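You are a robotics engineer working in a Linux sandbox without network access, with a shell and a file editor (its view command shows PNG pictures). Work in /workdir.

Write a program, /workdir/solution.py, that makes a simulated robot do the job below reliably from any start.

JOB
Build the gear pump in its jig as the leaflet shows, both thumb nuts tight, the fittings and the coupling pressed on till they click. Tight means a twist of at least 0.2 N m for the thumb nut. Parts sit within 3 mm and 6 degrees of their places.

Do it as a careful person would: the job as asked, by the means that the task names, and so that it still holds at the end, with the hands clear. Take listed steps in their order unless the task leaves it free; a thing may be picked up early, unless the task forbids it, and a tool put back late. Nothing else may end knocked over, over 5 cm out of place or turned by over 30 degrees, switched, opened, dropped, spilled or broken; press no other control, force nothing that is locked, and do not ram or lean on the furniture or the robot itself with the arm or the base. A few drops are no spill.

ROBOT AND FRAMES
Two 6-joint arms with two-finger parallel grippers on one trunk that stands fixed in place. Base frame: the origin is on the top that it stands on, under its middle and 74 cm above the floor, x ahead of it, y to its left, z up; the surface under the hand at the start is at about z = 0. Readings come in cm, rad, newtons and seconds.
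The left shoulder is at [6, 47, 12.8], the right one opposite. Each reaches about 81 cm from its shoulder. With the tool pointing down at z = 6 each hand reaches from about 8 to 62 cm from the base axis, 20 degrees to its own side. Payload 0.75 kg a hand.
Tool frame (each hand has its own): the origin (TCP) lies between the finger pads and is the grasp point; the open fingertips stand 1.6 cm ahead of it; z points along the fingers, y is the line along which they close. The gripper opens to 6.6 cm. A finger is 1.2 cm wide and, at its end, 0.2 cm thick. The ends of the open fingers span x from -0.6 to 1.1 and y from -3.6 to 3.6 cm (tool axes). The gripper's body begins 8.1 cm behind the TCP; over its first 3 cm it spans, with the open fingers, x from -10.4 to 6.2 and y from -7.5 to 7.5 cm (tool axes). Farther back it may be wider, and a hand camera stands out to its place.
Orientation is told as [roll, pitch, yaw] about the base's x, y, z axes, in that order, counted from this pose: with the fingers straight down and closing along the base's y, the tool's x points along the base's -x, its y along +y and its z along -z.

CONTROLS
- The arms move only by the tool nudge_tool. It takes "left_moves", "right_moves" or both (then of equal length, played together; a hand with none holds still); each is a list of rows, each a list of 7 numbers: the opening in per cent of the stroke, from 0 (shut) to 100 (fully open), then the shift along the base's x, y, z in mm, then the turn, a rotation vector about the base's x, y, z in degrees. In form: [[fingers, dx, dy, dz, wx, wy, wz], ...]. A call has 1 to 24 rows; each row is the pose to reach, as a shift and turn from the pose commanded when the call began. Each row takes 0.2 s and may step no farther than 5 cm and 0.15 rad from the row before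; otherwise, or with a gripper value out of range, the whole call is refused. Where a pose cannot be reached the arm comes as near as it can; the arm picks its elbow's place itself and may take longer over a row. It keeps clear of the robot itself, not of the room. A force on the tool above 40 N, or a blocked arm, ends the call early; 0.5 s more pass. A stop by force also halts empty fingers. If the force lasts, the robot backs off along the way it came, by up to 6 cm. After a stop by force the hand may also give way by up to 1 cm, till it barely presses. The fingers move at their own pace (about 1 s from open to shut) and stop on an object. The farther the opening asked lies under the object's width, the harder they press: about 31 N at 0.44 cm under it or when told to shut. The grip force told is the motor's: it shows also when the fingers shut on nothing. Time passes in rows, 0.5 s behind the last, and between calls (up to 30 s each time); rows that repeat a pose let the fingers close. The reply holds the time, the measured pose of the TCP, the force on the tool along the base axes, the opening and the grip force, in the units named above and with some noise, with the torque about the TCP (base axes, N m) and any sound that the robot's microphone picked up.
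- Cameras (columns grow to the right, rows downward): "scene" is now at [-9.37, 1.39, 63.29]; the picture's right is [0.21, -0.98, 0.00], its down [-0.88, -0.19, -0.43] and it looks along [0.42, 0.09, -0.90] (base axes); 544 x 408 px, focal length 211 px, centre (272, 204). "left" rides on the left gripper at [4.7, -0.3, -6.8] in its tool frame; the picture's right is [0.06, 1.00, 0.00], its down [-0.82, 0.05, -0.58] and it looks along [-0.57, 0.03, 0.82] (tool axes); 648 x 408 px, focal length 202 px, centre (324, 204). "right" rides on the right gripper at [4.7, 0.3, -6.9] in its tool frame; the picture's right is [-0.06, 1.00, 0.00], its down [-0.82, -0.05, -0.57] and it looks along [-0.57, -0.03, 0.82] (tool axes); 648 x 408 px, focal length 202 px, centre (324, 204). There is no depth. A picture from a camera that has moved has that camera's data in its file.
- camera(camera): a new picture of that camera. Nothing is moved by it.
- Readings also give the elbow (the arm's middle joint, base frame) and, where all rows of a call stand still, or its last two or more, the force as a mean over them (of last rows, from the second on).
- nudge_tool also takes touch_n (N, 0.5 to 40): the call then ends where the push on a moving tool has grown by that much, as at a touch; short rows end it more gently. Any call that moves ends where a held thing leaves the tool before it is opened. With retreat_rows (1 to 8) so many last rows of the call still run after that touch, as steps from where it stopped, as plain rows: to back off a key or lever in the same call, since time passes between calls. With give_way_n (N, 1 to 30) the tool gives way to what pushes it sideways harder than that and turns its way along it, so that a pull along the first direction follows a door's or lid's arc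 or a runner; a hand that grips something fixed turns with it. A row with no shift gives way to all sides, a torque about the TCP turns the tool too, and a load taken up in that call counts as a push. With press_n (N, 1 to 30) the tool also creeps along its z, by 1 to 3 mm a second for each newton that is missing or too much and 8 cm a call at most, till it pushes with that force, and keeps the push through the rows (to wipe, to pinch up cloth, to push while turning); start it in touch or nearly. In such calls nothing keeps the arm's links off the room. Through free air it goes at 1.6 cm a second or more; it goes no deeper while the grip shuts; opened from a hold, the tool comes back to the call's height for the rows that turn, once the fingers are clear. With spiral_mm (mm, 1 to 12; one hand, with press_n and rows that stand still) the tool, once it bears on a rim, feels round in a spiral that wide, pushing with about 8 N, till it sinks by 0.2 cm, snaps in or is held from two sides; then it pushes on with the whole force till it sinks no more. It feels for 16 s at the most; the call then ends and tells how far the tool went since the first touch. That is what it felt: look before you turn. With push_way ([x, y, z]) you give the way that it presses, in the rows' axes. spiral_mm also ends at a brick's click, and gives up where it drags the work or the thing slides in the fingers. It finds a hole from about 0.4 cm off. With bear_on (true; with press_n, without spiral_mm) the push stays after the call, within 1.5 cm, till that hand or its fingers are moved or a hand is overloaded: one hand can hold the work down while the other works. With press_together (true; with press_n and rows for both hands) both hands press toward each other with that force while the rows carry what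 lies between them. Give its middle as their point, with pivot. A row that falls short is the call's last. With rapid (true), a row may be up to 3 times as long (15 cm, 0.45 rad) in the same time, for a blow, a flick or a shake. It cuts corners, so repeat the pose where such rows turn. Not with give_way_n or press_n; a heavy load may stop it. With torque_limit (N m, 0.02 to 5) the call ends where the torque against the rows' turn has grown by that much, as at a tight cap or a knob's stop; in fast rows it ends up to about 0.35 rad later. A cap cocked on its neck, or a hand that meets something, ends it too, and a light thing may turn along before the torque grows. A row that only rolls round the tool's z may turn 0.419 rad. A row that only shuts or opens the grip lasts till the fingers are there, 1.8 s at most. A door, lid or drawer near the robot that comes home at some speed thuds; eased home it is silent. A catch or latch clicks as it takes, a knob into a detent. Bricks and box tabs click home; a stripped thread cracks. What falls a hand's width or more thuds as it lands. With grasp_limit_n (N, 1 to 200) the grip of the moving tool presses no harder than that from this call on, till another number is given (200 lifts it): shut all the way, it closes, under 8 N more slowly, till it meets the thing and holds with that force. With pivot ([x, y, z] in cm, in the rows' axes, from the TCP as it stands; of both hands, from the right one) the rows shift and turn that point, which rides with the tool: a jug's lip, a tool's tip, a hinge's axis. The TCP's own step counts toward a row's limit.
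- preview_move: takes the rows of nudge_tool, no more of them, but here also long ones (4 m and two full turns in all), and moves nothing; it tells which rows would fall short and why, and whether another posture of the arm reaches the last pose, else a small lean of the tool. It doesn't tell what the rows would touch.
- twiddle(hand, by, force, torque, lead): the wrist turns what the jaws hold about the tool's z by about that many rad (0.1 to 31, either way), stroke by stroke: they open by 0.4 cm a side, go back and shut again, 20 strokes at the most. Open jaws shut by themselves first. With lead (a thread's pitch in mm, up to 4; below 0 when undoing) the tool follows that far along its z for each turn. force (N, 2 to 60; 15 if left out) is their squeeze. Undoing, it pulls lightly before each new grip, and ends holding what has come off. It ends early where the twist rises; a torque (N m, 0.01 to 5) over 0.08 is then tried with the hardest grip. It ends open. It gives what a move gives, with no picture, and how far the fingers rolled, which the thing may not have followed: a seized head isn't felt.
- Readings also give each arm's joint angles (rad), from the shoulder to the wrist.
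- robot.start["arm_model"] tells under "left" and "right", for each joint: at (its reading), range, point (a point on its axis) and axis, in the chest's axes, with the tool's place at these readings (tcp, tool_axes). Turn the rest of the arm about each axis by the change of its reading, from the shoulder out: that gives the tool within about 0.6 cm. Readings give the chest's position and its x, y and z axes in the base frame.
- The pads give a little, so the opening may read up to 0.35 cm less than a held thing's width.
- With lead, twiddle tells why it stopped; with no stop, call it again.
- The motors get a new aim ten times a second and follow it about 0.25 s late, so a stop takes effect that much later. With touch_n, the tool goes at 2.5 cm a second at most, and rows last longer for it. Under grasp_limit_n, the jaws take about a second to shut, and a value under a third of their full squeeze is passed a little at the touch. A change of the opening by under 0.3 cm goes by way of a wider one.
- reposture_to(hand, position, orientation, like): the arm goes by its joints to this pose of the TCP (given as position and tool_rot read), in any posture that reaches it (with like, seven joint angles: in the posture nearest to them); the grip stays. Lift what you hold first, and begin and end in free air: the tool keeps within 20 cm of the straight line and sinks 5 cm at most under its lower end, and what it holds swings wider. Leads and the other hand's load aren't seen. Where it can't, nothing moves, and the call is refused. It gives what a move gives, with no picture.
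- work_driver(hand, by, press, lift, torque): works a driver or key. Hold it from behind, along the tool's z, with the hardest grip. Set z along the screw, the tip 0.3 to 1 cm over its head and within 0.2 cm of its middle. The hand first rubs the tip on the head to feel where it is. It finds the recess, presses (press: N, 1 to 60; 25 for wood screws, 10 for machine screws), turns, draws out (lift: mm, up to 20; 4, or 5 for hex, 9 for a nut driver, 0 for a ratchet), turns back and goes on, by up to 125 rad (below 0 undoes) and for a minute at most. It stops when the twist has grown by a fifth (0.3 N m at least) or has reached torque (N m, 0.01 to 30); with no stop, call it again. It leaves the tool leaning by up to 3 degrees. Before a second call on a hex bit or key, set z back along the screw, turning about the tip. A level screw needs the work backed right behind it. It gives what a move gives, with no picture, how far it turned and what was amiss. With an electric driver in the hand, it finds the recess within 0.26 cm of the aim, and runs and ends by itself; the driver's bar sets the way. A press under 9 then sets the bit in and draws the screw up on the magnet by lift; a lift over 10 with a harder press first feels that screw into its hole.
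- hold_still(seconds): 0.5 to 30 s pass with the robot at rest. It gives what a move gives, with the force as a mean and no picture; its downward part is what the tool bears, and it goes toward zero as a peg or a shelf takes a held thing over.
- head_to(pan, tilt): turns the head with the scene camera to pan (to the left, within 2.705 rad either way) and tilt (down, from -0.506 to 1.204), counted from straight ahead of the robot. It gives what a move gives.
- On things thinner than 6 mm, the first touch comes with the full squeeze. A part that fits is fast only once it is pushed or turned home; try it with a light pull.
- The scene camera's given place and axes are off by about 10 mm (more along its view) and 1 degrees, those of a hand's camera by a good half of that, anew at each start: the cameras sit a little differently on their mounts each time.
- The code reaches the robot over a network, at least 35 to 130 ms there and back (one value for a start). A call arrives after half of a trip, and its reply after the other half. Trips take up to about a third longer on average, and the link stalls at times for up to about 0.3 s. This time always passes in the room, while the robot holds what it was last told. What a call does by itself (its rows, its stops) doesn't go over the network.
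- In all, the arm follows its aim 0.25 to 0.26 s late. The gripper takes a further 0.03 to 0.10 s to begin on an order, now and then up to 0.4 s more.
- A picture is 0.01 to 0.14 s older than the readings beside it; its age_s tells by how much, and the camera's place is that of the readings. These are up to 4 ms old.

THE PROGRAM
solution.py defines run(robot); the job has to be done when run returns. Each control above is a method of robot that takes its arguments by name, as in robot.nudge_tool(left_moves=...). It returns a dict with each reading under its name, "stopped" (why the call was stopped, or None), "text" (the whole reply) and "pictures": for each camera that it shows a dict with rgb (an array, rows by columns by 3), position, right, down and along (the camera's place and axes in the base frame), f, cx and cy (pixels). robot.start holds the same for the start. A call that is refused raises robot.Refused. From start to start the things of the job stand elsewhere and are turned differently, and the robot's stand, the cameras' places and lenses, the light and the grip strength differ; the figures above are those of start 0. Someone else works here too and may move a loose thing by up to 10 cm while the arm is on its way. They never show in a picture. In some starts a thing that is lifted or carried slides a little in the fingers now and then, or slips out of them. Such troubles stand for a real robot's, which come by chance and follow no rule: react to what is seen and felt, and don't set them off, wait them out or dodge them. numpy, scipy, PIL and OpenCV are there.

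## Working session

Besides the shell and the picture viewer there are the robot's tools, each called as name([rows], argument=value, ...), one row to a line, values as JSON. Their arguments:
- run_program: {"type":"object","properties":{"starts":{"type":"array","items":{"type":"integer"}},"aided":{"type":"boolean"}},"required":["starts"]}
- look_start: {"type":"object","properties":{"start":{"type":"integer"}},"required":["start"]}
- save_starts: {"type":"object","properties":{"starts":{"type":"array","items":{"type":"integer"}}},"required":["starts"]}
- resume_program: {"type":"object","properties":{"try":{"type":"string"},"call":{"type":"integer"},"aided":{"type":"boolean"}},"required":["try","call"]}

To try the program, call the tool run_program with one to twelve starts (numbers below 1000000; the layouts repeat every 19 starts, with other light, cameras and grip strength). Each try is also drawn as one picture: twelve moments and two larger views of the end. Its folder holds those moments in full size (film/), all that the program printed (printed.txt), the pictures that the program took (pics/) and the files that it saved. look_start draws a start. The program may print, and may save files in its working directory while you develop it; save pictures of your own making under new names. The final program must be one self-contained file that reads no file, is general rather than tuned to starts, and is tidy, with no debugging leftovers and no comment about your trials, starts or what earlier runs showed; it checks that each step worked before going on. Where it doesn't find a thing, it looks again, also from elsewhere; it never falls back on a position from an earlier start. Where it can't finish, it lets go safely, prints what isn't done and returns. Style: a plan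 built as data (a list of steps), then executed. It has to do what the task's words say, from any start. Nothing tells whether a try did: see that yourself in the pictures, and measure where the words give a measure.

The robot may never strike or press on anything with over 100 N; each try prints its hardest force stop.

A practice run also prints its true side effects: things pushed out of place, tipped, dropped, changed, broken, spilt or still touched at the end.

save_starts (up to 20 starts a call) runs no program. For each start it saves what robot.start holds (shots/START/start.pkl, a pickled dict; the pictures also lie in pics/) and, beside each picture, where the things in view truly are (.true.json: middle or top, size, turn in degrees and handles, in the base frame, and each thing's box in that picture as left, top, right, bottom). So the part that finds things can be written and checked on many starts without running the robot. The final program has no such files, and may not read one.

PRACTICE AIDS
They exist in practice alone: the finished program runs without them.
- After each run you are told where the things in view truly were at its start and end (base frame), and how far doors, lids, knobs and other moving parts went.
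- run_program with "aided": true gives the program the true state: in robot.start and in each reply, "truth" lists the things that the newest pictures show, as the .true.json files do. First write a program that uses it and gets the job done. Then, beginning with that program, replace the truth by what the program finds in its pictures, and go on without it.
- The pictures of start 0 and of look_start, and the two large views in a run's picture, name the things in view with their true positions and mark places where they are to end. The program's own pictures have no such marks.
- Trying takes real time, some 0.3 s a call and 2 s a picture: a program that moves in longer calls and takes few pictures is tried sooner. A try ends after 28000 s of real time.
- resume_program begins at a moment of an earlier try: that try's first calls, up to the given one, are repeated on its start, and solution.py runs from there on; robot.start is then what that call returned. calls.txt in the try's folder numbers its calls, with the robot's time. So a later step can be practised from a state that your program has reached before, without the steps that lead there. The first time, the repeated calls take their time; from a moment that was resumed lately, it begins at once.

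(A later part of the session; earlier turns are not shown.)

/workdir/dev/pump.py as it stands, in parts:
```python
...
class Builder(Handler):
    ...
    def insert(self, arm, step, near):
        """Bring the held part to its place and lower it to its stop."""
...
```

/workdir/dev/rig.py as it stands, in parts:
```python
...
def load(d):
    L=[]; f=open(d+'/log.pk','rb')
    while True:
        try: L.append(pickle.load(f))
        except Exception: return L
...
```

resume_program(try="041_start110", call=467, aided=true)

```text
start 110: the program crashed; ended at 708 s after 11 calls; force stops 0; side effects: gp nut0 is still touched; picture: runs/045_start110/film.png
truly, at the start (base frame, cm): dowel middle [27.4, 19.1, 2.3], turned -108.0 degrees; dowel middle [26.1, 15.4, 2.3], turned -108.0 degrees; idler axle middle [48.6, 6.2, 1.9], turned -175.0 degrees; drive gear middle [46.0, -1.0, 3.1], turned 109.0 degrees; idler gear middle [44.8, -7.8, 0.7], turned 141.0 degrees; gear housing middle [34.9, 18.9, 0.8], turned -87.0 degrees; pump cover middle [46.9, 25.0, 0.6], turned 170.0 degrees; flanged bush middle [32.3, -32.8, 1.0], turned -90.0 degrees; small washer middle [20.7, -7.6, 1.4], turned -106.0 degrees; small washer middle [19.2, -12.6, 1.4], turned -106.0 degrees; inlet fitting middle [48.3, -18.1, 1.6], turned 50.0 degrees; outlet fitting middle [9.7, -26.9, 1.6], turned 74.0 degrees; thumb nut middle [43.5, -20.2, 1.2], turned -174.0 degrees; thumb nut middle [13.0, -6.0, 1.2], turned 168.0 degrees; drive coupling middle [38.6, -34.1, 1.5], turned 162.0 degrees; shaft block middle [25.3, 12.9, 0.9], turned -108.0 degrees
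truly, at the end (base frame, cm): gear housing middle [36.5, -6.0, 3.8], turned -90.0 degrees; pump cover middle [36.5, -6.1, 5.1], turned -89.0 degrees; flanged bush middle [36.5, -4.6, 5.7], turned -60.0 degrees; inlet fitting middle [48.3, -18.1, 1.6], turned 50.0 degrees; outlet fitting middle [9.7, -26.9, 1.6], turned 74.0 degrees; thumb nut middle [50.1, -6.0, 1.4], turned -128.0 degrees; thumb nut middle [13.0, -6.0, 1.2], turned 168.0 degrees; pump base middle [36.5, -6.0, 3.8], turned -90.0 degrees; pump leaflet middle [64.2, -8.9, 13.3], turned -95.0 degrees; ribbed rest middle [19.9, -10.2, 0.6], turned -106.0 degrees; shaft block middle [25.1, 13.3, 0.9], turned -107.0 degrees; fitting block middle [26.0, -28.5, 0.9], turned -90.0 degrees
Traceback (most recent call last):
  File "solution.py", line 19, in run
    b.insert(arm,step,near)
    ~~~~~~~~^^^^^^^^^^^^^^^
  File "/workdir/dev/pump.py", line 1822, in insert
    raise Trouble(f"the {kind.name} is not held as it should be")
pump.Trouble: the thumb nut is not held as it should be
```

```bash
cd /workdir; d=$(ls -d runs/*_start110 | tail -1); grep -vE "fit jig|REGRIP|settle" $d/dbg.txt | cut -c1-190 | head -90
```

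```text
  TRUTH thumb nut [-0.6 5.1] z [8.4, 10.9] yaw -158.0 tilt 1
  TRUTH pump cover [0.0 -0.1] z [4.5, 5.7] yaw -89.0 tilt 0
  #1 c11 GAUGE thumb nut STRANGE [0.0 0.0 0.0 0.0 0.0 0.0] merits 0.00 0.00 0.00 before err [-136.4 53.9 89.3] tilt 0/11 after err [-136.4 53.9 89.3] tilt 0/11
```

```bash
cd /workdir && tail -12 runs/045_start110/calls.txt; ./py - <<'EOF'
import sys; sys.path.insert(0,'/workdir/dev')
import rig,numpy as np
for name,kw,r,tag in rig.load('/workdir/runs/045_start110'):
    print(name,np.round(kw['right_moves'][-1],1) if 'right_moves' in kw else kw,r.get('right_position'),r.get('right_tool_rot'),r.get('right_gripper_width'),r.get('right_wrist_force'),r.get('stopped'),r.get('heard'))
EOF
```

```text
467 693.0 s nudge_tool
468 694.5 s nudge_tool
469 695.7 s nudge_tool
470 697.5 s nudge_tool
471 697.6 s camera
472 698.5 s reposture_to
473 701.2 s nudge_tool
474 701.4 s camera
475 704.9 s nudge_tool
476 705.0 s camera
477 707.8 s nudge_tool
478 708.0 s camera
start {} [36.49, -0.23, 8.64] [0.003, -0.029, 1.059] 2.6 [10.7, 13.2, 15.0] None None
nudge_tool [ 0.   0.   0.   0.  -5.7  3.6 24.9] [36.41, -0.56, 8.61] [0.04, 0.091, 1.484] 2.61 [-12.6, -20.4, 1.4] None None
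nudge_tool [ 0.  -2.4 -2.9 -1.4 -0.8  0.7 -0. ] [36.42, -0.62, 8.72] [0.042, 0.096, 1.489] 2.51 [13.4, 17.2, 14.9] None None
nudge_tool [ 0.  -1.8 -3.5 26.4 -0.2 -0.2  0. ] [35.86, -0.97, 10.59] [0.054, 0.115, 1.499] 2.5 [-11.3, -19.5, -4.7] None None
camera {'camera': 'right'} None None None None None None
reposture_to {'hand': 'right', 'position': [35.86, -0.97, 10.59], 'orientation': [0.054, 0.115, 1.499]} [35.77, -1.1, 9.79] [0.063, 0.131, 1.501] 2.5 [-10.8, -16.1, -3.9] None None
nudge_tool [   0.   -47.  -104.2   -5.9    3.6   -4.3  -19. ] [30.92, -11.4, 8.13] [0.007, 0.085, 1.173] 2.5 [8.7, 12.3, -0.9] None None
camera {'camera': 'right'} None None None None None None
nudge_tool [  0.  163.6  23.8 -73.1 -10.9  -8.5  50.7] [47.33, -9.03, 2.3] [-0.133, 0.223, 2.04] 2.49 [2.7, 2.5, 3.3] None None
camera {'camera': 'right'} None None None None None None
nudge_tool [ 0.  30.7 29.9  5.8  0.1 -0.8  0.1] [50.17, -6.16, 2.4] [-0.136, 0.227, 2.04] 2.46 [-8.8, -9.1, 0.7] None None
camera {'camera': 'right'} None None None None None None
```

View /workdir/runs/045_start110/film.png

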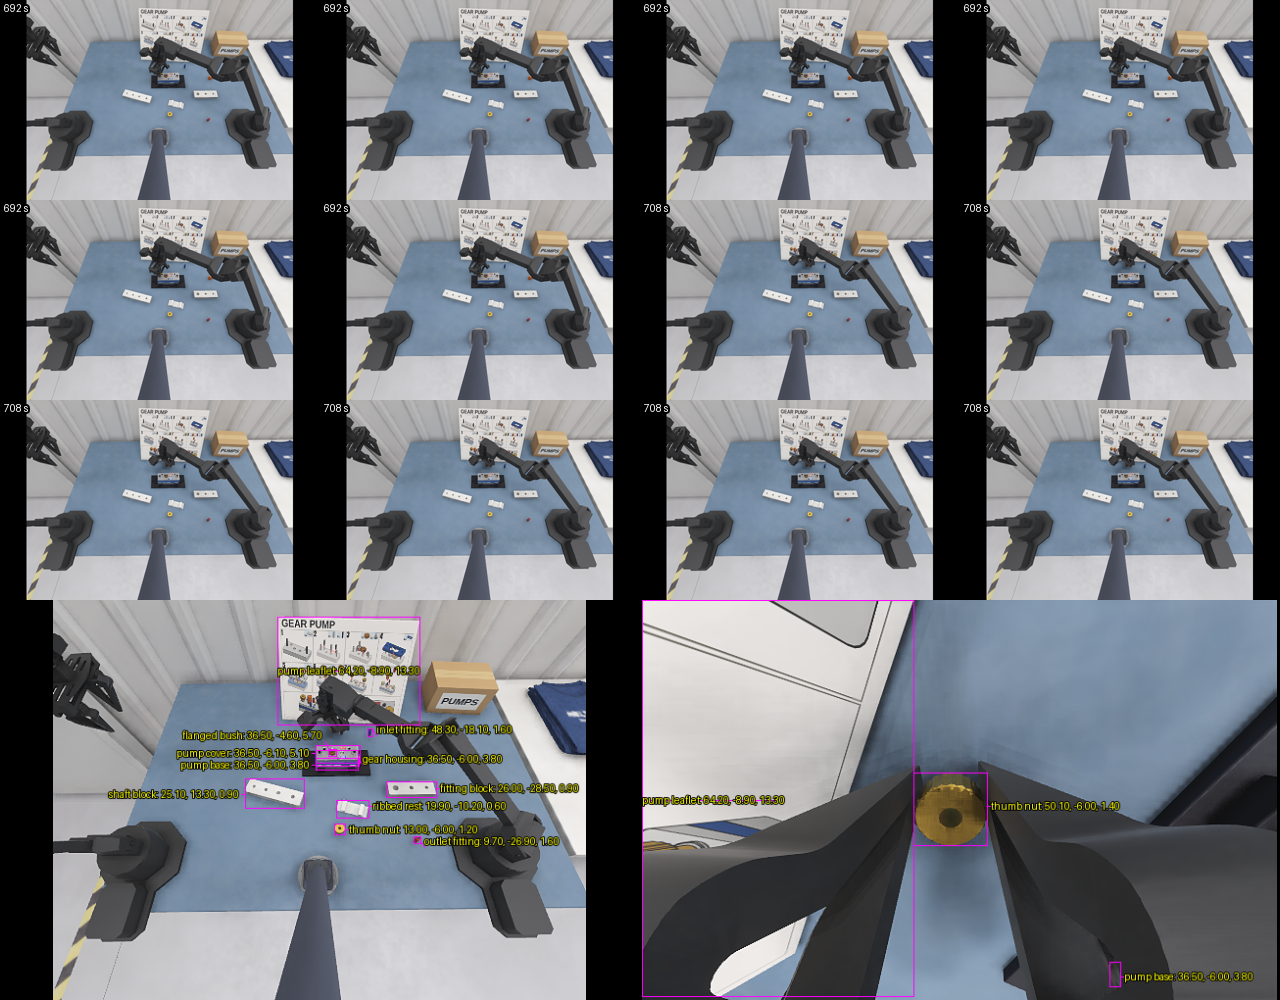

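```bash
cd /workdir; ls; ls dev dev/src; cat tmp/testA.py; cat dev/packx.py
```

```text
dev
pics
py
runs
shots
solution.py
start0
tmp
dev:
__pycache__
build.py
calls.py
collect.py
ex.py
fake.py
harness.py
held.py
inner.py
kin.py
pack.py
pack_nuts.py
packx.py
pics.py
pump.py
replay.py
rig.py
sheet.py
src
surv.py
vis0.py

dev/src:
a_geometry.py
b_vision.py
c_parts.py
d_arm.py
e_bench.py
f_finding.py
g_handling.py
h_job.py
def run(robot):
    robot=rig.Proxy(robot); install(robot); both_checks()
    b=S.b=unpickled(open('/workdir/tmp/rp/041_start110.pk','rb').read()); S.base=np.array([36.5,-6,3.8])
    for step in PLAN[:10]:
        t=b.part_for(step); t.fitted=True; t.pose=b.place_of(step,step.seat)
    for a in b.arms: a.take(robot.start); a.lose_aim()
    arm=b.arms[1]; arm.grip=0; step=PLAN[10]
    nut=min([t for t in b.things if t.kind is NUT],key=lambda t:-t.pose[0,3]); b.things.remove(nut); arm.load=nut
    nut.pose=inv(arm.tool)@b.place_of(step,step.entry); nut.doubt=spread(0.1,0.02)
    b.fast,b.turned,b.setbacks,b.headroom=False,0.0,0,1.2
    near=arm.tool
    b.lift(arm); arm.look(); tell(b,NUT); tell(b,COVER)
    b.insert(arm,step,near)
    b.fast=b.screw_on(arm,step); b.let_go(arm,nut); b.check(arm,nut,step)
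    for step in PLAN[12:13]+PLAN[14:]: b.carry_out(step)
    b.stand_down()
"""solution.py = pump + logging + a test body from a file."""
import sys
src={n:open(f'/workdir/dev/{n}.py').read().replace("sys.path.insert(0,'/workdir/dev')","pass") for n in ('pump','rig','harness')}
open('/workdir/solution.py','w').write(f'''import sys, types
SOURCES = {src!r}
for name, text in SOURCES.items():
    sys.modules[name] = types.ModuleType(name)
    exec(compile(text, "/workdir/dev/" + name + ".py", "exec"), sys.modules[name].__dict__)
from harness import *
'''+open(sys.argv[1]).read())
```

```bash
cd /workdir; cat dev/src/g_handling.py
```

```text
# ---------------------------------------------------------------- picking and placing

OVERHEAD = 9.2      # a load that is carried this high clears the pump
SLIDES = lattice((-3.2, 3.2), (-7.5, 7.5), [-8.1])     # the robot keeps these corners of the gripper far from its shoulder
RELAY = 9.0         # the strain that makes it worth putting a thing down on the way
SLANT = 0.3         # a slim thing is made out well only from this far off its axis
END_ON = 5.0        # the strain of holding one so that it points at the camera


@dataclass
class Hold:
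    """A way to take a thing from where it is to where it is to be."""
    arm: Arm
    take: np.ndarray    # the tool's pose at either end
    put: np.ndarray
    start: np.ndarray   # the thing's pose at either end
    goal: np.ndarray
    strain: float


def tool_for(kind, held, goal, near):
    """The tool's pose, turned much as near is, at which a thing held so is at goal."""
    if kind.round:
        now = near @ held
        return moved(now, np.r_[origin(goal) - origin(now), np.cross(now[:3, 2], goal[:3, 2])]) @ inv(held)
    poses = goal @ kind.spins @ inv(held)
    return poses[np.argmin(norm(gap(near, poses)[:, 3:]))]


def top_over(thing, tool):
    """How far the top of a thing stands above the point where that tool pinches."""
    return carry(thing.pose, thing.kind.shape.corners)[:, 2].max() - carry(tool, thing.kind.pinch[None])[0, 2]


class Handler(Finder):
    setbacks = 0        # with each of them, other ways to turn the hand are favoured
    headroom = 0.0      # how far above its place on the pump the present part is lined up

    def strain(self, arm, poses, opening, width, obstacles, headroom=0.0):
        """How awkward each of these poses of the tool is; infinite where it cannot be had."""
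        joints = arm.joints_for(poses)
        room = np.minimum(arm.room(joints), arm.room(arm.joints_for(pose(3.5 * Z) @ poses)) + 0.05)
        good = (room > 0.04) & (poses[..., 2, 2] < -0.5)
        points, shut = hand_points(min(opening, STROKE)), hand_points(width)
        points = np.r_[points, shut[shut[:, 2] > 0]]
        clear = np.minimum(clearance(poses[good], points, obstacles, 1.2), carry(poses[good], points[points[:, 2] < 0])[..., 2].min(-1))
        clear = np.minimum(clear, clearance(inv(poses[good]), spikes(obstacles), [(fingers(min(opening, STROKE)), pose())], 1.2) + 0.3)
        berth = norm((carry(poses[good], SLIDES) - arm.shoulder)[..., :2]).min(-1)
        stretch = np.maximum(0.44 - arm.joints_for(pose(headroom * Z) @ poses[good])[:, 2], 0)
        strains = np.full(good.shape, np.inf)
        strains[good] = (3 * (1.2 - clear) ** 2 + 60 * np.maximum(0.2 - clear, 0) + 6 * np.maximum(0.3 - room[good], 0)
                         + 60 * stretch + 2 * np.maximum(12 - berth, 0) ** 2 + joints[good][:, 3] ** 2 + 0.05 * np.abs(joints[good][:, 5])
                         + 0.5 * min(self.setbacks, 2) * (1 + np.cos(2 * joints[good][:, 5] + 2.4 * self.setbacks)))
        return strains

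    def best_hold(self, thing, start, goal, arms, steepest):
        """The least awkward way to take the thing from start to goal, leaning no more than steepest there."""
        kind, obstacles, holds = thing.kind, self.obstacles(thing), []
        fallen = tilt(start) > 0.3 and kind.turns > 2
        grips, bearings, leans = lattice([kind.grip, kind.height / 2][:1 + fallen], kind.bearings, np.radians(np.arange(-180, 180, 7.5))).T
        grasps = along(Z, grips) @ about(Z, bearings) @ about(Y, leans) @ DOWN @ pose(-kind.pinch)
        extras = fallen * (kind.grip - grips + min(self.setbacks, 2) * (1 + np.cos(5 * leans + 4 * grips + 2.4 * self.setbacks)))
        slants = norm(unit(origin(grasps @ arms[0].mount) - np.outer(grips, Z))[:, :2])
        extras += kind.slim * END_ON * np.maximum(1 - slants / SLANT, 0)
        ends = [T @ kind.spins @ grasps[:, None] for T in (start, goal)]
        leans = [np.pi - tilt(poses) for poses in ends]
        fair = (leans[0].min(1) < (max(kind.steepest, 0.41) if tilt(start) < 0.1 and tilt(goal) < 0.1 else 1)) & (leans[1].min(1) < steepest)
        shies, headrooms = along(Z, [0, max(0.5 - kind.grip, 0)]), (0, self.headroom * (goal[2, 3] > 1.5))
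        for arm in arms:
            strains = [self.strain(arm, shy @ poses[fair], kind.width + gape, kind.width, obstacles, headroom)
                       + lean[fair] + 3 * lean[fair] ** 2 + 30 * poses[fair][..., 2, 1] ** 2
                       for poses, shy, gape, lean, headroom in zip(ends, shies, (1.8, 0.8), leans, headrooms)]
            totals = strains[0].min(1) + strains[1].min(1) + extras[fair]
            if np.isfinite(totals).any():
                best = np.argmin(totals)
                take, put = (poses[fair][best, np.argmin(strain[best])] for poses, strain in zip(ends, strains))
                holds.append(Hold(arm, take, put, start, goal, totals[best]))
        return min(holds, key=lambda hold: hold.strain, default=Hold(None, start, goal, start, goal, np.inf))

    def free_spots(self, thing, near):
        """A few places on the bench with room for a hand, where both arms come."""
        spots = lattice(np.arange(12, 44, 2), np.arange(-24, 25, 2), [0])
        size = thing.kind.radius
        room = clearance(pose(spots), np.array([[0, 0, 0.3], [0, 0, 2]]), self.obstacles(thing), size + 5) - size
        reach = np.max([norm((spots - arm.shoulder)[:, :2]) for arm in self.arms], 0)
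        merit, chosen = room - 0.4 * np.maximum(reach - 54, 0) - 0.02 * norm(spots - near), []
        for _ in range(3):
            chosen.append(spots[np.argmax(merit)])
            merit[norm(spots - chosen[-1]) < 5] = -np.inf
        return chosen

    def next_hold(self, thing, goal):
        """The hold that takes the thing to goal, or else to a place from which that is easier."""
        kind = thing.kind
        starts = [thing.pose] + [thing.pose @ kind.flip] * int(kind.flips and tilt(thing.pose) > 1.3)
        options = [(hold.strain, hold) for hold in (self.best_hold(thing, start, goal, self.arms, kind.steepest) for start in starts)]
        if min(strain for strain, _ in options) > RELAY:
            yaws = about(Z, np.arange(4) * np.pi / 2)
            stances = np.r_[yaws[:4 if kind.turns == 1 else 1], yaws[:4 * (tilt(thing.pose) > 0.6 and kind.turns > 2)] @ kind.lying]
            for T in (pose(self.free_spots(thing, origin(thing.pose)))[:, None] @ stances).reshape(-1, 4, 4):
                if tilt(T) < 0.1:
                    onward = self.best_hold(thing, T, goal, self.arms, kind.steepest).strain
                else:
                    onward = self.best_hold(thing, T, pose(origin(T) * [1, 1, 0]), self.arms, 1.0).strain + RELAY + 3
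                firsts = [self.best_hold(thing, start, T, self.arms, 1.0) for start in starts]
                options += [(first.strain + RELAY - 2 + onward, first) for first in firsts]
        least, best = min(options, key=lambda option: option[0])
        if least > 80:
            raise Lost(thing, "lies where no hand can take it")
        return best

    def reach_up(self, arm, T, *rises):
        """Joints for T raised by the first of these heights that the arm can reach."""
        joints = arm.joints_for(along(Z, rises) @ T)
        return joints[np.argmax(arm.room(joints) > 0)]

    def rise(self, arm, height, pace=0.9):
        """Go straight up, as far as the arm can."""
        arm.line(arm.tool_at(self.reach_up(arm, arm.tool, *np.linspace(height, 0.2, 8))), pace)

    def lift(self, arm):
        """Raise the arm's load off its footing; from the pump, gently and above all that stands there.

        A nut catches on its stud at a touch and would lift the pump, so it is first turned back.
        """
        def corners():
            return carry(inv(self.jig) @ arm.tool @ arm.load.pose, arm.load.kind.shape.corners)
        on_pump = (np.abs(corners().mean(0)[:2]) < (3.5, 7.5)).all()
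        if on_pump and corners()[:, 2].min() < OVERHEAD:
            if arm.load.kind is NUT:
                arm.roll(arm.joints[5] - 0.45, 0.14)
            self.rise(arm, 1.0, 0.5)
        self.rise(arm, max(OVERHEAD - corners()[:, 2].min(), 1) if on_pump else 2.5)

    def first_look(self, arm, thing, take, over):
        """Look at the thing from above the grasp, and from another side than the grasp itself will."""
        shifts = lattice((-3.5, -2, 0), (-2.5, 0, 2.5), (-4, -2.5, -1))
        poses = pose(over * Z) @ take @ pose(shifts)
        joints, middle = arm.joints_for(poses), carry(thing.pose, thing.kind.middle[None])[0]
        rows = View(arm.lens, pose()).project(carry(inv(poses @ arm.mount), middle[None]))[:, 0, 1]
        parallax = norm(unit(origin(poses @ arm.mount) - middle) - unit(origin(take @ arm.mount) - middle))
        merit = (parallax - 0.03 * shifts[:, 2] - 0.02 * np.maximum(65 - rows, 0) - 9 * (arm.room(joints) < 0)
                 - 0.06 * np.abs(shifts[:, 1]) + clearance(poses, hand_points(STROKE)[::2], self.obstacles(), 2))
        self.travel(arm, joints[np.argmax(merit)])
        return arm.look()

    def grasp(self, thing, hold, steepest):
        """Look at the thing and close the fingers on it. Returns the hold as it came out."""
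        kind, arm, thing.pose = thing.kind, self.take_turn(hold.arm), hold.start
        over = top_over(thing, hold.take) + 1.3
        arm.grip = min(100 * (kind.width + 1.8) / STROKE, 100)
        self.measure(self.first_look(arm, thing, hold.take, over), thing)
        hold, before = self.best_hold(thing, thing.pose, hold.goal, [arm], steepest), thing.pose
        if hold.strain > 70:
            raise Trouble(f"the {arm.side} hand cannot take the {kind.name} as it lies")
        self.travel(arm, self.reach_up(arm, hold.take, over + 1.5, over + 0.5))
        arm.line(pose(over * Z) @ hold.take)
        self.measure(arm.look(), thing)
        take = tool_for(kind, inv(hold.take) @ before, thing.pose, hold.take)
        take[2, 3] += max(0.06 - carry(take, hand_points(kind.width))[:, 2].min(), 0)
        arm.line(pose(0.7 * Z) @ take, 0.8)
        arm.settle(take, kind.pinch, 0.1, 2)
        if arm.lower(take, kind.pinch) < 0.4:
            arm.set_opening(0)
        if not arm.grips(kind):
            self.withdraw(arm, kind.width + 1.8, over)
            raise Lost(thing, "was missed by the fingers")
        held = inv(arm.tool) @ thing.pose
        held[1, 3] -= carry(held, kind.grip * Z[None])[0, 1]
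        thing.pose, thing.doubt = held, turned(thing.doubt, inv(arm.tool)) + spread((0.04, 0.03, 0.04), (0.01, 0.015, 0.02))
        self.things.remove(thing)
        arm.load = thing
        return hold

    def gauge(self, arm, joints, play=0.35):
        """Look at the load on the way to above these joint values.

        Tells whether it was made out, and whether it has slid down or turned (by up to play) in the fingers.
        """
        thing, kind, views = arm.load, arm.load.kind.bare(), []
        tool, pinch = arm.tool_at(joints), pose(kind.pinch)
        height = OVERHEAD + tool[2, 3] - carry(tool @ thing.pose, kind.shape.corners)[:, 2].min()
        for nearer in (8, 4, 0):
            self.travel(arm, self.raised(arm, joints, height, nearer))
            views.append(arm.look())
            views[-1].camera, views[-1].blockers = arm.mount, [(fingers(arm.opening), pose())]
        firm, guesses = recognise(views, kind, thing.pose, thing.doubt + spread((0.04, 0.01, 0.04), (0.003, 0.01, 0.005))), []
        drops = np.arange(-0.6, 1.5, 0.04)
        for angle in np.arange(-play, play, 0.05):
            T = pinch @ about(Y, angle) @ inv(pinch) @ thing.pose
            poses = along(-tool[2, :3] * [1, 0, 1], drops) @ T
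            scores = joint_likeness(views, kind, T, 1.0)(poses) - 0.1 * abs(angle) - 0.03 * np.abs(drops)
            guesses.append((scores.max(), poses[np.argmax(scores)]))
        slid = best_of(recognise(views, kind, T, thing.doubt + pivoted(spread((0.02, 0.01, 0.06), (0.003, 0.025, 0.005)), T, origin(inv(T) @ pinch)))
                       for _, T in sorted(guesses, key=lambda guess: -guess[0])[:2])
        found = slid if slid.merit > firm.merit + 0.13 else firm
        thing.pose, thing.doubt = found.pose, found.covariance
        return found.merit > 0.28, found is slid

    def withdraw(self, arm, opening, rise):
        arm.set_opening(opening)
        self.rise(arm, rise)

    def unload(self, arm):
        """Count the arm's load as standing where it is."""
        thing, arm.load = arm.load, None
        thing.pose, thing.doubt = arm.tool @ thing.pose, spread(0.12, 0.02)
        self.things.append(thing)
        return thing

    def let_go(self, arm, thing):
        if arm.load:
            self.unload(arm)
        self.withdraw(arm, thing.kind.width + 0.8, top_over(thing, arm.tool) + 2)

    def set_down(self, arm, goal, near):
        """Put the arm's load on the bench, with the tool turned much as near is."""
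        thing = arm.load
        seen, _ = self.gauge(arm, self.reach_up(arm, tool_for(thing.kind, thing.pose, goal, near), 3, 2))
        put = tool_for(thing.kind, thing.pose, goal, near)
        self.travel(arm, self.reach_up(arm, put, 3, 2))
        arm.line(pose(1.0 * Z) @ put, 0.8)
        arm.settle(put, origin(thing.pose), 0.2)
        for push in (0.25, 0.8):
            if arm.lower(pose(-0.6 * Z) @ put, origin(thing.pose), 0.35, push) < 0.85:
                break
        resting = put @ thing.pose
        self.let_go(arm, thing)
        thing.pose, thing.doubt = resting, spread((0.25, 0.25, 0.1), 0.02)
        if not seen:
            raise Lost(thing, "was put down without being made out")

    def put_aside(self, arm):
        """Put the arm's load on a free part of the bench."""
        self.lift(arm)
        self.gauge(arm, arm.joints, 1.6)
        thing, kind, foot = arm.load, arm.load.kind, origin(arm.tool @ arm.load.pose)
        stances = about(Z, np.arange(16) * np.pi / 8)[:, None] @ np.array([pose(), kind.lying][:1 + (kind.turns > 2)])
        goals = (pose(self.free_spots(thing, foot))[:, None] @ stances.reshape(-1, 4, 4)).reshape(-1, 4, 4)
        tools = goals @ inv(thing.pose)
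        best = np.argmin(self.strain(arm, tools, kind.width + 0.8, kind.width, self.obstacles()) + 5 * tilt(goals))
        self.set_down(arm, goals[best], tools[best])
```

```bash
cd /workdir; cat dev/src/h_job.py
```

```text
# ---------------------------------------------------------------- the job

FINGERTIPS = 1.9    # how far they stand ahead of the TCP when they hold something
LEAD = 0.0175       # how far a thumb nut sinks for each rad
SWEEP = 2.8         # how far the tool rolls either way
TIGHT = 0.2         # N m
TURNING = 60        # a nut that is not tight after so many rad is not on its thread
ATTEMPTS = 10
DITHER = np.array([(0, 0, 0), (0, 0, 0), (0.12, 0, 0), (-0.06, 0.1, 0), (-0.06, -0.1, 0)])


@dataclass
class Step:
    """Fit a part of this kind. Heights are those of its underside, in the jig's frame."""
    kind: Kind
    place: tuple
    seat: float         # where it ends
    entry: float        # where its close fit begins
    clear: float        # above which it meets nothing
    finish: str = "rest"

    @property
    def stop(self):
        """How far the part is lowered before it is finished."""
        return self.entry if self.finish == "screw" else self.seat


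class Builder(Handler):
    fast = False        # whether the present step's part has clicked or got tight
    turned = 0.0        # how far it has been screwed on

    def fitted(self, kind):
        return [thing for thing in self.things if thing.fitted and thing.kind is kind]

    def sight_jig(self, view, arm, step):
        """Where the jig lies as the arm reckons at this moment. The cover has play, so it guides only what sits in it."""
        shape = Shape().join(JIG, pose())
        for thing in self.things:
            if thing.fitted:
                shape.join(thing.kind.shape, inv(self.jig) @ thing.pose, edges=thing.kind is COVER and step.place not in STUDS)
        if self.fitted(HOUSING):
            shape.edges = shape.edges[(shape.edges[:, 2] < PLATE_TOP + 0.1) | (shape.edges[:, 2] > COVER_TOP - 0.1)]
        others = [(thing.kind.shape, thing.pose) for thing in self.things if not thing.fitted]
        others += [(arm.load.kind.shape, arm.tool @ arm.load.pose)] if arm.load else []
        found = fit([view], shape, self.jig, spread(0.1, 0.005), others=others)
        return found.pose if found.support > 0.4 else self.jig

    def place_of(self, step, height):
        """The pose of the step's part at that height over its place."""
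        turn = 0.0
        if step.kind is IDLER_GEAR:
            turn = TOOTH / 2 - heading(inv(self.jig) @ self.fitted(DRIVE_GEAR)[0].pose)
        return self.jig @ pose((*step.place, height), turn * Z)

    def seat_of(self, thing, step):
        """The pose of the thing in the step's seat; a gear keeps its turn."""
        seat = self.place_of(step, step.seat)
        return seat @ about(Z, heading(inv(seat) @ thing.pose) if thing.kind.turns == 12 else 0.0)

    def line_up(self, arm, step, near, dither):
        """Look at the held part's place. Returns the tool's pose for its stop."""
        view, thing = arm.look(), arm.load
        shift = self.sight_jig(view, arm, step) @ inv(self.jig)
        if step.kind is IDLER_GEAR:
            mate = self.fitted(DRIVE_GEAR)[0]
            found = fit([view], mate.kind.shape, shift @ mate.pose, spread(0.05, (0.01, 0.01, 0.03)), others=[(thing.kind.shape, arm.tool @ thing.pose)])
            mate.pose = inv(shift) @ found.pose
        return pose(dither) @ tool_for(thing.kind, thing.pose, shift @ self.place_of(step, step.stop), near)

    def sink(self, arm, target):
        """Lower a part that has entered its place. True if it, or the fingertips beyond it, get down to the target."""
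        foot = origin(arm.load.pose)
        depth = origin((arm.tool - target) @ pose(foot))[2]
        return arm.lower(pose(-(depth + 0.15) * Z) @ arm.tool, foot) < 0.7 + max(FINGERTIPS - foot[2], 0)

    def start_thread(self, arm, target):
        """Give a nut that rests squarely on its stud a first stroke under a light push. If it strays, it is turned back."""
        nut, start = arm.load, arm.joints[5]

        def stray():
            return norm(origin((arm.tool - target) @ nut.pose)[:2])
        if stray() > 0.15:
            return False
        press = arm.bend(4, NUT.pinch)
        arm.shove(press)
        arm.roll(SWEEP, 0.14, torque_limit=TIGHT)
        caught = stray() < 0.38
        if caught:
            nut.pose = inv(arm.tool) @ target @ nut.pose
        else:
            arm.roll(start, 0.14)
        arm.shove(-press)
        return caught

    def insert(self, arm, step, near):
        """Bring the held part to its place and lower it to its stop."""
        thing, entry, clear = arm.load, step.entry - step.stop, step.clear - step.stop
        kind, goal, screw = thing.kind, self.place_of(step, step.stop), step.finish == "screw"
        for tries, dither in enumerate(DITHER * (not screw)):
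            seen, slid = self.gauge(arm, self.reach_up(arm, tool_for(kind, thing.pose, goal, near), clear + 2.5, clear + 1.6), 1.6 if tries else 0.35)
            if not seen:
                raise Trouble(f"the {kind.name} is not held as it should be")
            target = tool_for(kind, thing.pose, goal, near)
            if slid and (np.pi - tilt(target) > kind.steepest + 0.05 or self.strain(arm, target[None], kind.width + 0.8, kind.width, self.obstacles())[0] > 25):
                raise Trouble(f"the {kind.name} has slid too far in the fingers")
            self.travel(arm, self.reach_up(arm, target, clear + 2.5, clear + 1.6))
            arm.line(pose((clear + 1.2) * Z) @ target, 0.8)
            target, foot = self.line_up(arm, step, near, dither), origin(thing.pose)
            if clear > entry:
                arm.lower(pose((clear + 0.4) * Z) @ target, foot)
                arm.settle(target, foot, 0.07)
            arm.lower(pose((entry + 0.5) * Z) @ target, foot)
            target, foot = self.line_up(arm, step, near, dither), origin(thing.pose)
            arm.settle(target, foot)
            left = arm.lower(pose((entry - 0.45) * Z) @ target, foot, 0.33)
            entered = left < 0.9 and self.start_thread(arm, target) if screw else left < 0.2 and self.sink(arm, target)
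            if entered or arm.clicked:
                return
            self.lift(arm)
        raise Trouble(f"the {kind.name} does not go in")

    def tighten(self, arm):
        """Turn on by small steps. True once the nut has borne a twist well over the one asked for."""
        twists = []
        while len(twists) < 16 and arm.joints[5] < JOINT_HIGH[5] - 0.04 and arm.grips(NUT):
            arm.shove(np.r_[np.zeros(5), 0.03])
            twists.append(arm.reply[arm.side + "_ft_torque"][2])
            if sum(twist > 1.55 * TIGHT for twist in twists) > 2:
                return True
        return False

    def regrip(self, arm, nut):
        """Open the hand, roll it back and shut it squarely on the nut again."""
        def astride():
            return pose(origin(nut.pose) + NUT.grip * Z, Z * heading(arm.tool @ DOWN)) @ DOWN @ pose(-NUT.pinch)
        arm.set_opening(NUT.width + 1.1)
        miss = gap(astride(), arm.tool)
        if miss[2] < -0.7 or norm(miss[:2]) > 0.4:
            self.rise(arm, 1.6 - miss[2])
        arm.roll(-SWEEP, 0.4, rapid=True)
        nut.pose, nut.doubt = pose(origin(nut.pose)), spread((0.15, 0.15, 0.05), 0.005)
        self.measure(arm.look(), nut)
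        arm.settle(astride(), NUT.pinch, 0.2, 2)
        if arm.lower(pose(0.1 * Z) @ astride(), NUT.pinch, 0.5, 1.3) < 0.5:
            arm.settle(astride(), NUT.pinch, 0.1, 2)
            arm.set_opening(0)
        if not arm.grips(NUT):
            raise Trouble("the fingers did not get back onto the thumb nut")

    def screw_on(self, arm, step):
        """Turn the nut that stands on its stud, stroke by stroke. True once it is tight."""
        nut, limit, stiff = self.unload(arm), self.turned + TURNING, False
        while self.turned < limit:
            start = arm.joints[5]
            tight = not arm.roll(SWEEP, 0.14, torque_limit=TIGHT) and self.tighten(arm)
            turn = max(arm.joints[5] - start, 1)
            self.turned += turn
            nut.pose[2, 3] = max(nut.pose[2, 3] - LEAD * turn, step.seat)
            if tight and (stiff or self.turned > 0.6 * (step.entry - step.seat) / LEAD):
                return True
            stiff = tight
            self.regrip(arm, nut)
        return False

    def press_home(self, arm):
        """Press ever harder on the held part. True once it clicks."""
        bend, count = arm.bend(4, origin(arm.load.pose)), 0
        while count < (2 if arm.clicked else 7):
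            count += 1
            if not arm.shove(bend):
                return arm.clicked
        arm.shove(-count * bend)
        return arm.clicked

    def offset(self, thing, step):
        """How far the thing is beside the step's seat, and how far above it."""
        miss, corners = inv(self.place_of(step, step.seat)) @ thing.pose, thing.kind.shape.corners
        aside = norm(carry(miss, thing.kind.middle[None])[0, :2]) + max(tilt(miss) - 0.08, 0) * 3
        return aside, (carry(miss, corners) - corners)[:, 2].max()

    def accept(self, thing, step):
        """Count the thing as fitted if it sits in the step's seat."""
        aside, above = self.offset(thing, step)
        thing.fitted = max(aside, above) < 0.6 if self.fast else aside < 0.3 and above < 0.35 and step.finish == "rest"
        if thing.fitted:
            thing.pose = self.seat_of(thing, step)
        return thing.fitted

    def seen_seated(self, views, arm, thing, step):
        """Count the thing as fitted if these views show it clearly in the step's seat."""
        for view in views:
            view.camera = self.jig @ inv(self.sight_jig(view, arm, step)) @ view.camera
        seated, left = (recognise(views, thing.kind, T, thing.doubt, self.obstacles(thing)) for T in (self.seat_of(thing, step), thing.pose))
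        found = left if left.merit > seated.merit + 0.1 else seated
        thing.pose = found.pose
        return found.merit + found.support > 1.2 and self.accept(thing, step)

    def check(self, arm, thing, step):
        """See that the part that was let go sits in its place. From straight above, an empty hole looks like a pin."""
        view, place = arm.look(), origin(self.place_of(step, step.seat)) + thing.kind.middle
        end_on = thing.kind.slim and norm(unit(origin(view.camera) - place)[:2]) < SLANT
        if end_on or not self.seen_seated([view], arm, thing, step):
            if not self.seen_seated(self.close_ups(place, thing.kind.radius + 1, STUD_TOP) or [view], arm, thing, step):
                raise Lost(thing, "is not seen in its seat")

    def part_for(self, step):
        loose = [thing for thing in self.things if thing.kind is step.kind and not thing.fitted]
        seat = origin(self.place_of(step, step.seat))
        return min(loose, key=lambda thing: norm(origin(thing.pose) - seat)) if loose else self.search(step.kind)

    def attempt(self, step):
        """Take the step's part one stage further. True once it is fitted."""
        thing, goal = self.part_for(step), self.place_of(step, step.stop)
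        if self.accept(thing, step):
            return True
        aside, above = self.offset(thing, step)
        threaded = step.finish == "screw" and aside < 1 and above < 0.35 + 0.9 * (self.turned < TURNING)
        hold = self.best_hold(thing, thing.pose, goal, self.arms, step.kind.steepest) if threaded else self.next_hold(thing, goal)
        hold = self.grasp(thing, hold, step.kind.steepest if hold.goal is goal else 1.0)
        arm = hold.arm
        if not threaded:
            arm.heard, self.turned = "", 0.0
            self.lift(arm)
            if hold.goal is not goal:
                self.set_down(arm, hold.goal, hold.put)
                return False
            self.insert(arm, step, hold.put)
        try:
            self.fast = self.screw_on(arm, step) if step.finish == "screw" else step.finish == "press" and self.press_home(arm)
        finally:
            self.let_go(arm, thing)
        self.check(arm, thing, step)
        return True

    def recover(self, step, trouble):
        """Empty the hands, and find the thing again that was lost."""
        if isinstance(trouble, Lost):
            thing = trouble.thing
            for arm in self.arms:
                if arm.load is thing:
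                    self.let_go(arm, thing)
            self.things = [other for other in self.things if other is not thing]
            last = origin(thing.pose @ pose(thing.kind.middle))
            self.letdowns.append((thing.kind, last))
            self.search(thing.kind, last, [self.place_of(step, step.seat), thing.pose])
        for arm in self.arms:
            if arm.load:
                self.put_aside(arm)

    def carry_out(self, step):
        """Fit the step's part, whatever goes amiss on the way."""
        self.fast, self.turned, self.setbacks, trouble = False, 0.0, 0, None
        self.headroom = step.clear + 1.2 - step.stop
        for _ in range(ATTEMPTS):
            try:
                if trouble:
                    self.recover(step, trouble)
                trouble = None
                if self.attempt(step):
                    return
            except (Trouble, ValueError, self.robot.Refused) as error:
                print(f"Fitting the {step.kind.name}: {error}.")
                trouble, self.setbacks = error, self.setbacks + 1
        raise Missing(f"the {step.kind.name} could not be fitted")

    def stand_down(self):
        """Put down what is held and take both hands away."""
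        for arm in self.arms:
            if arm.load:
                with suppress(Trouble, self.robot.Refused):
                    self.put_aside(arm)
            with suppress(Trouble, self.robot.Refused):
                if arm.load:
                    self.let_go(arm, arm.load)
                self.park(arm)


PLAN = [
    Step(AXLE, IDLER_HOLE, seat=1.8, entry=BASE_TOP, clear=BASE_TOP),
    *(Step(DOWEL, hole, seat=1.8, entry=BASE_TOP, clear=BASE_TOP) for hole in DOWEL_HOLES),
    Step(DRIVE_GEAR, DRIVE_HOLE, seat=1.9, entry=BASE_TOP, clear=BASE_TOP),
    Step(IDLER_GEAR, IDLER_HOLE, seat=BASE_TOP, entry=4.4, clear=5.6),
    Step(HOUSING, (0, 0), seat=BASE_TOP, entry=5.4, clear=8.1),
    Step(COVER, (0, 0), seat=HOUSING_TOP, entry=5.6, clear=8.1),
    *(Step(WASHER, stud, seat=COVER_TOP, entry=STUD_TOP, clear=STUD_TOP) for stud in STUDS),
    Step(BUSH, DRIVE_HOLE, seat=4.7, entry=COVER_TOP, clear=8.1),
    *(Step(NUT, stud, seat=6.0, entry=STUD_TOP, clear=STUD_TOP, finish="screw") for stud in STUDS),
    Step(INLET, INLET_PORT, seat=4.8, entry=COVER_TOP, clear=COVER_TOP, finish="press"),
    Step(OUTLET, OUTLET_PORT, seat=4.8, entry=COVER_TOP, clear=COVER_TOP, finish="press"),
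    Step(COUPLING, DRIVE_HOLE, seat=6.9, entry=8.1, clear=8.1, finish="press"),
]


def run(robot):
    builder, done = Builder(robot), 0
    try:
        builder.survey()
        for step in PLAN:
            builder.carry_out(step)
            done += 1
        print("The pump is built.")
    except Exception as error:
        print(f"Stopped: {error}. Not fitted: {', '.join(step.kind.name for step in PLAN[done:])}.")
    builder.stand_down()
```

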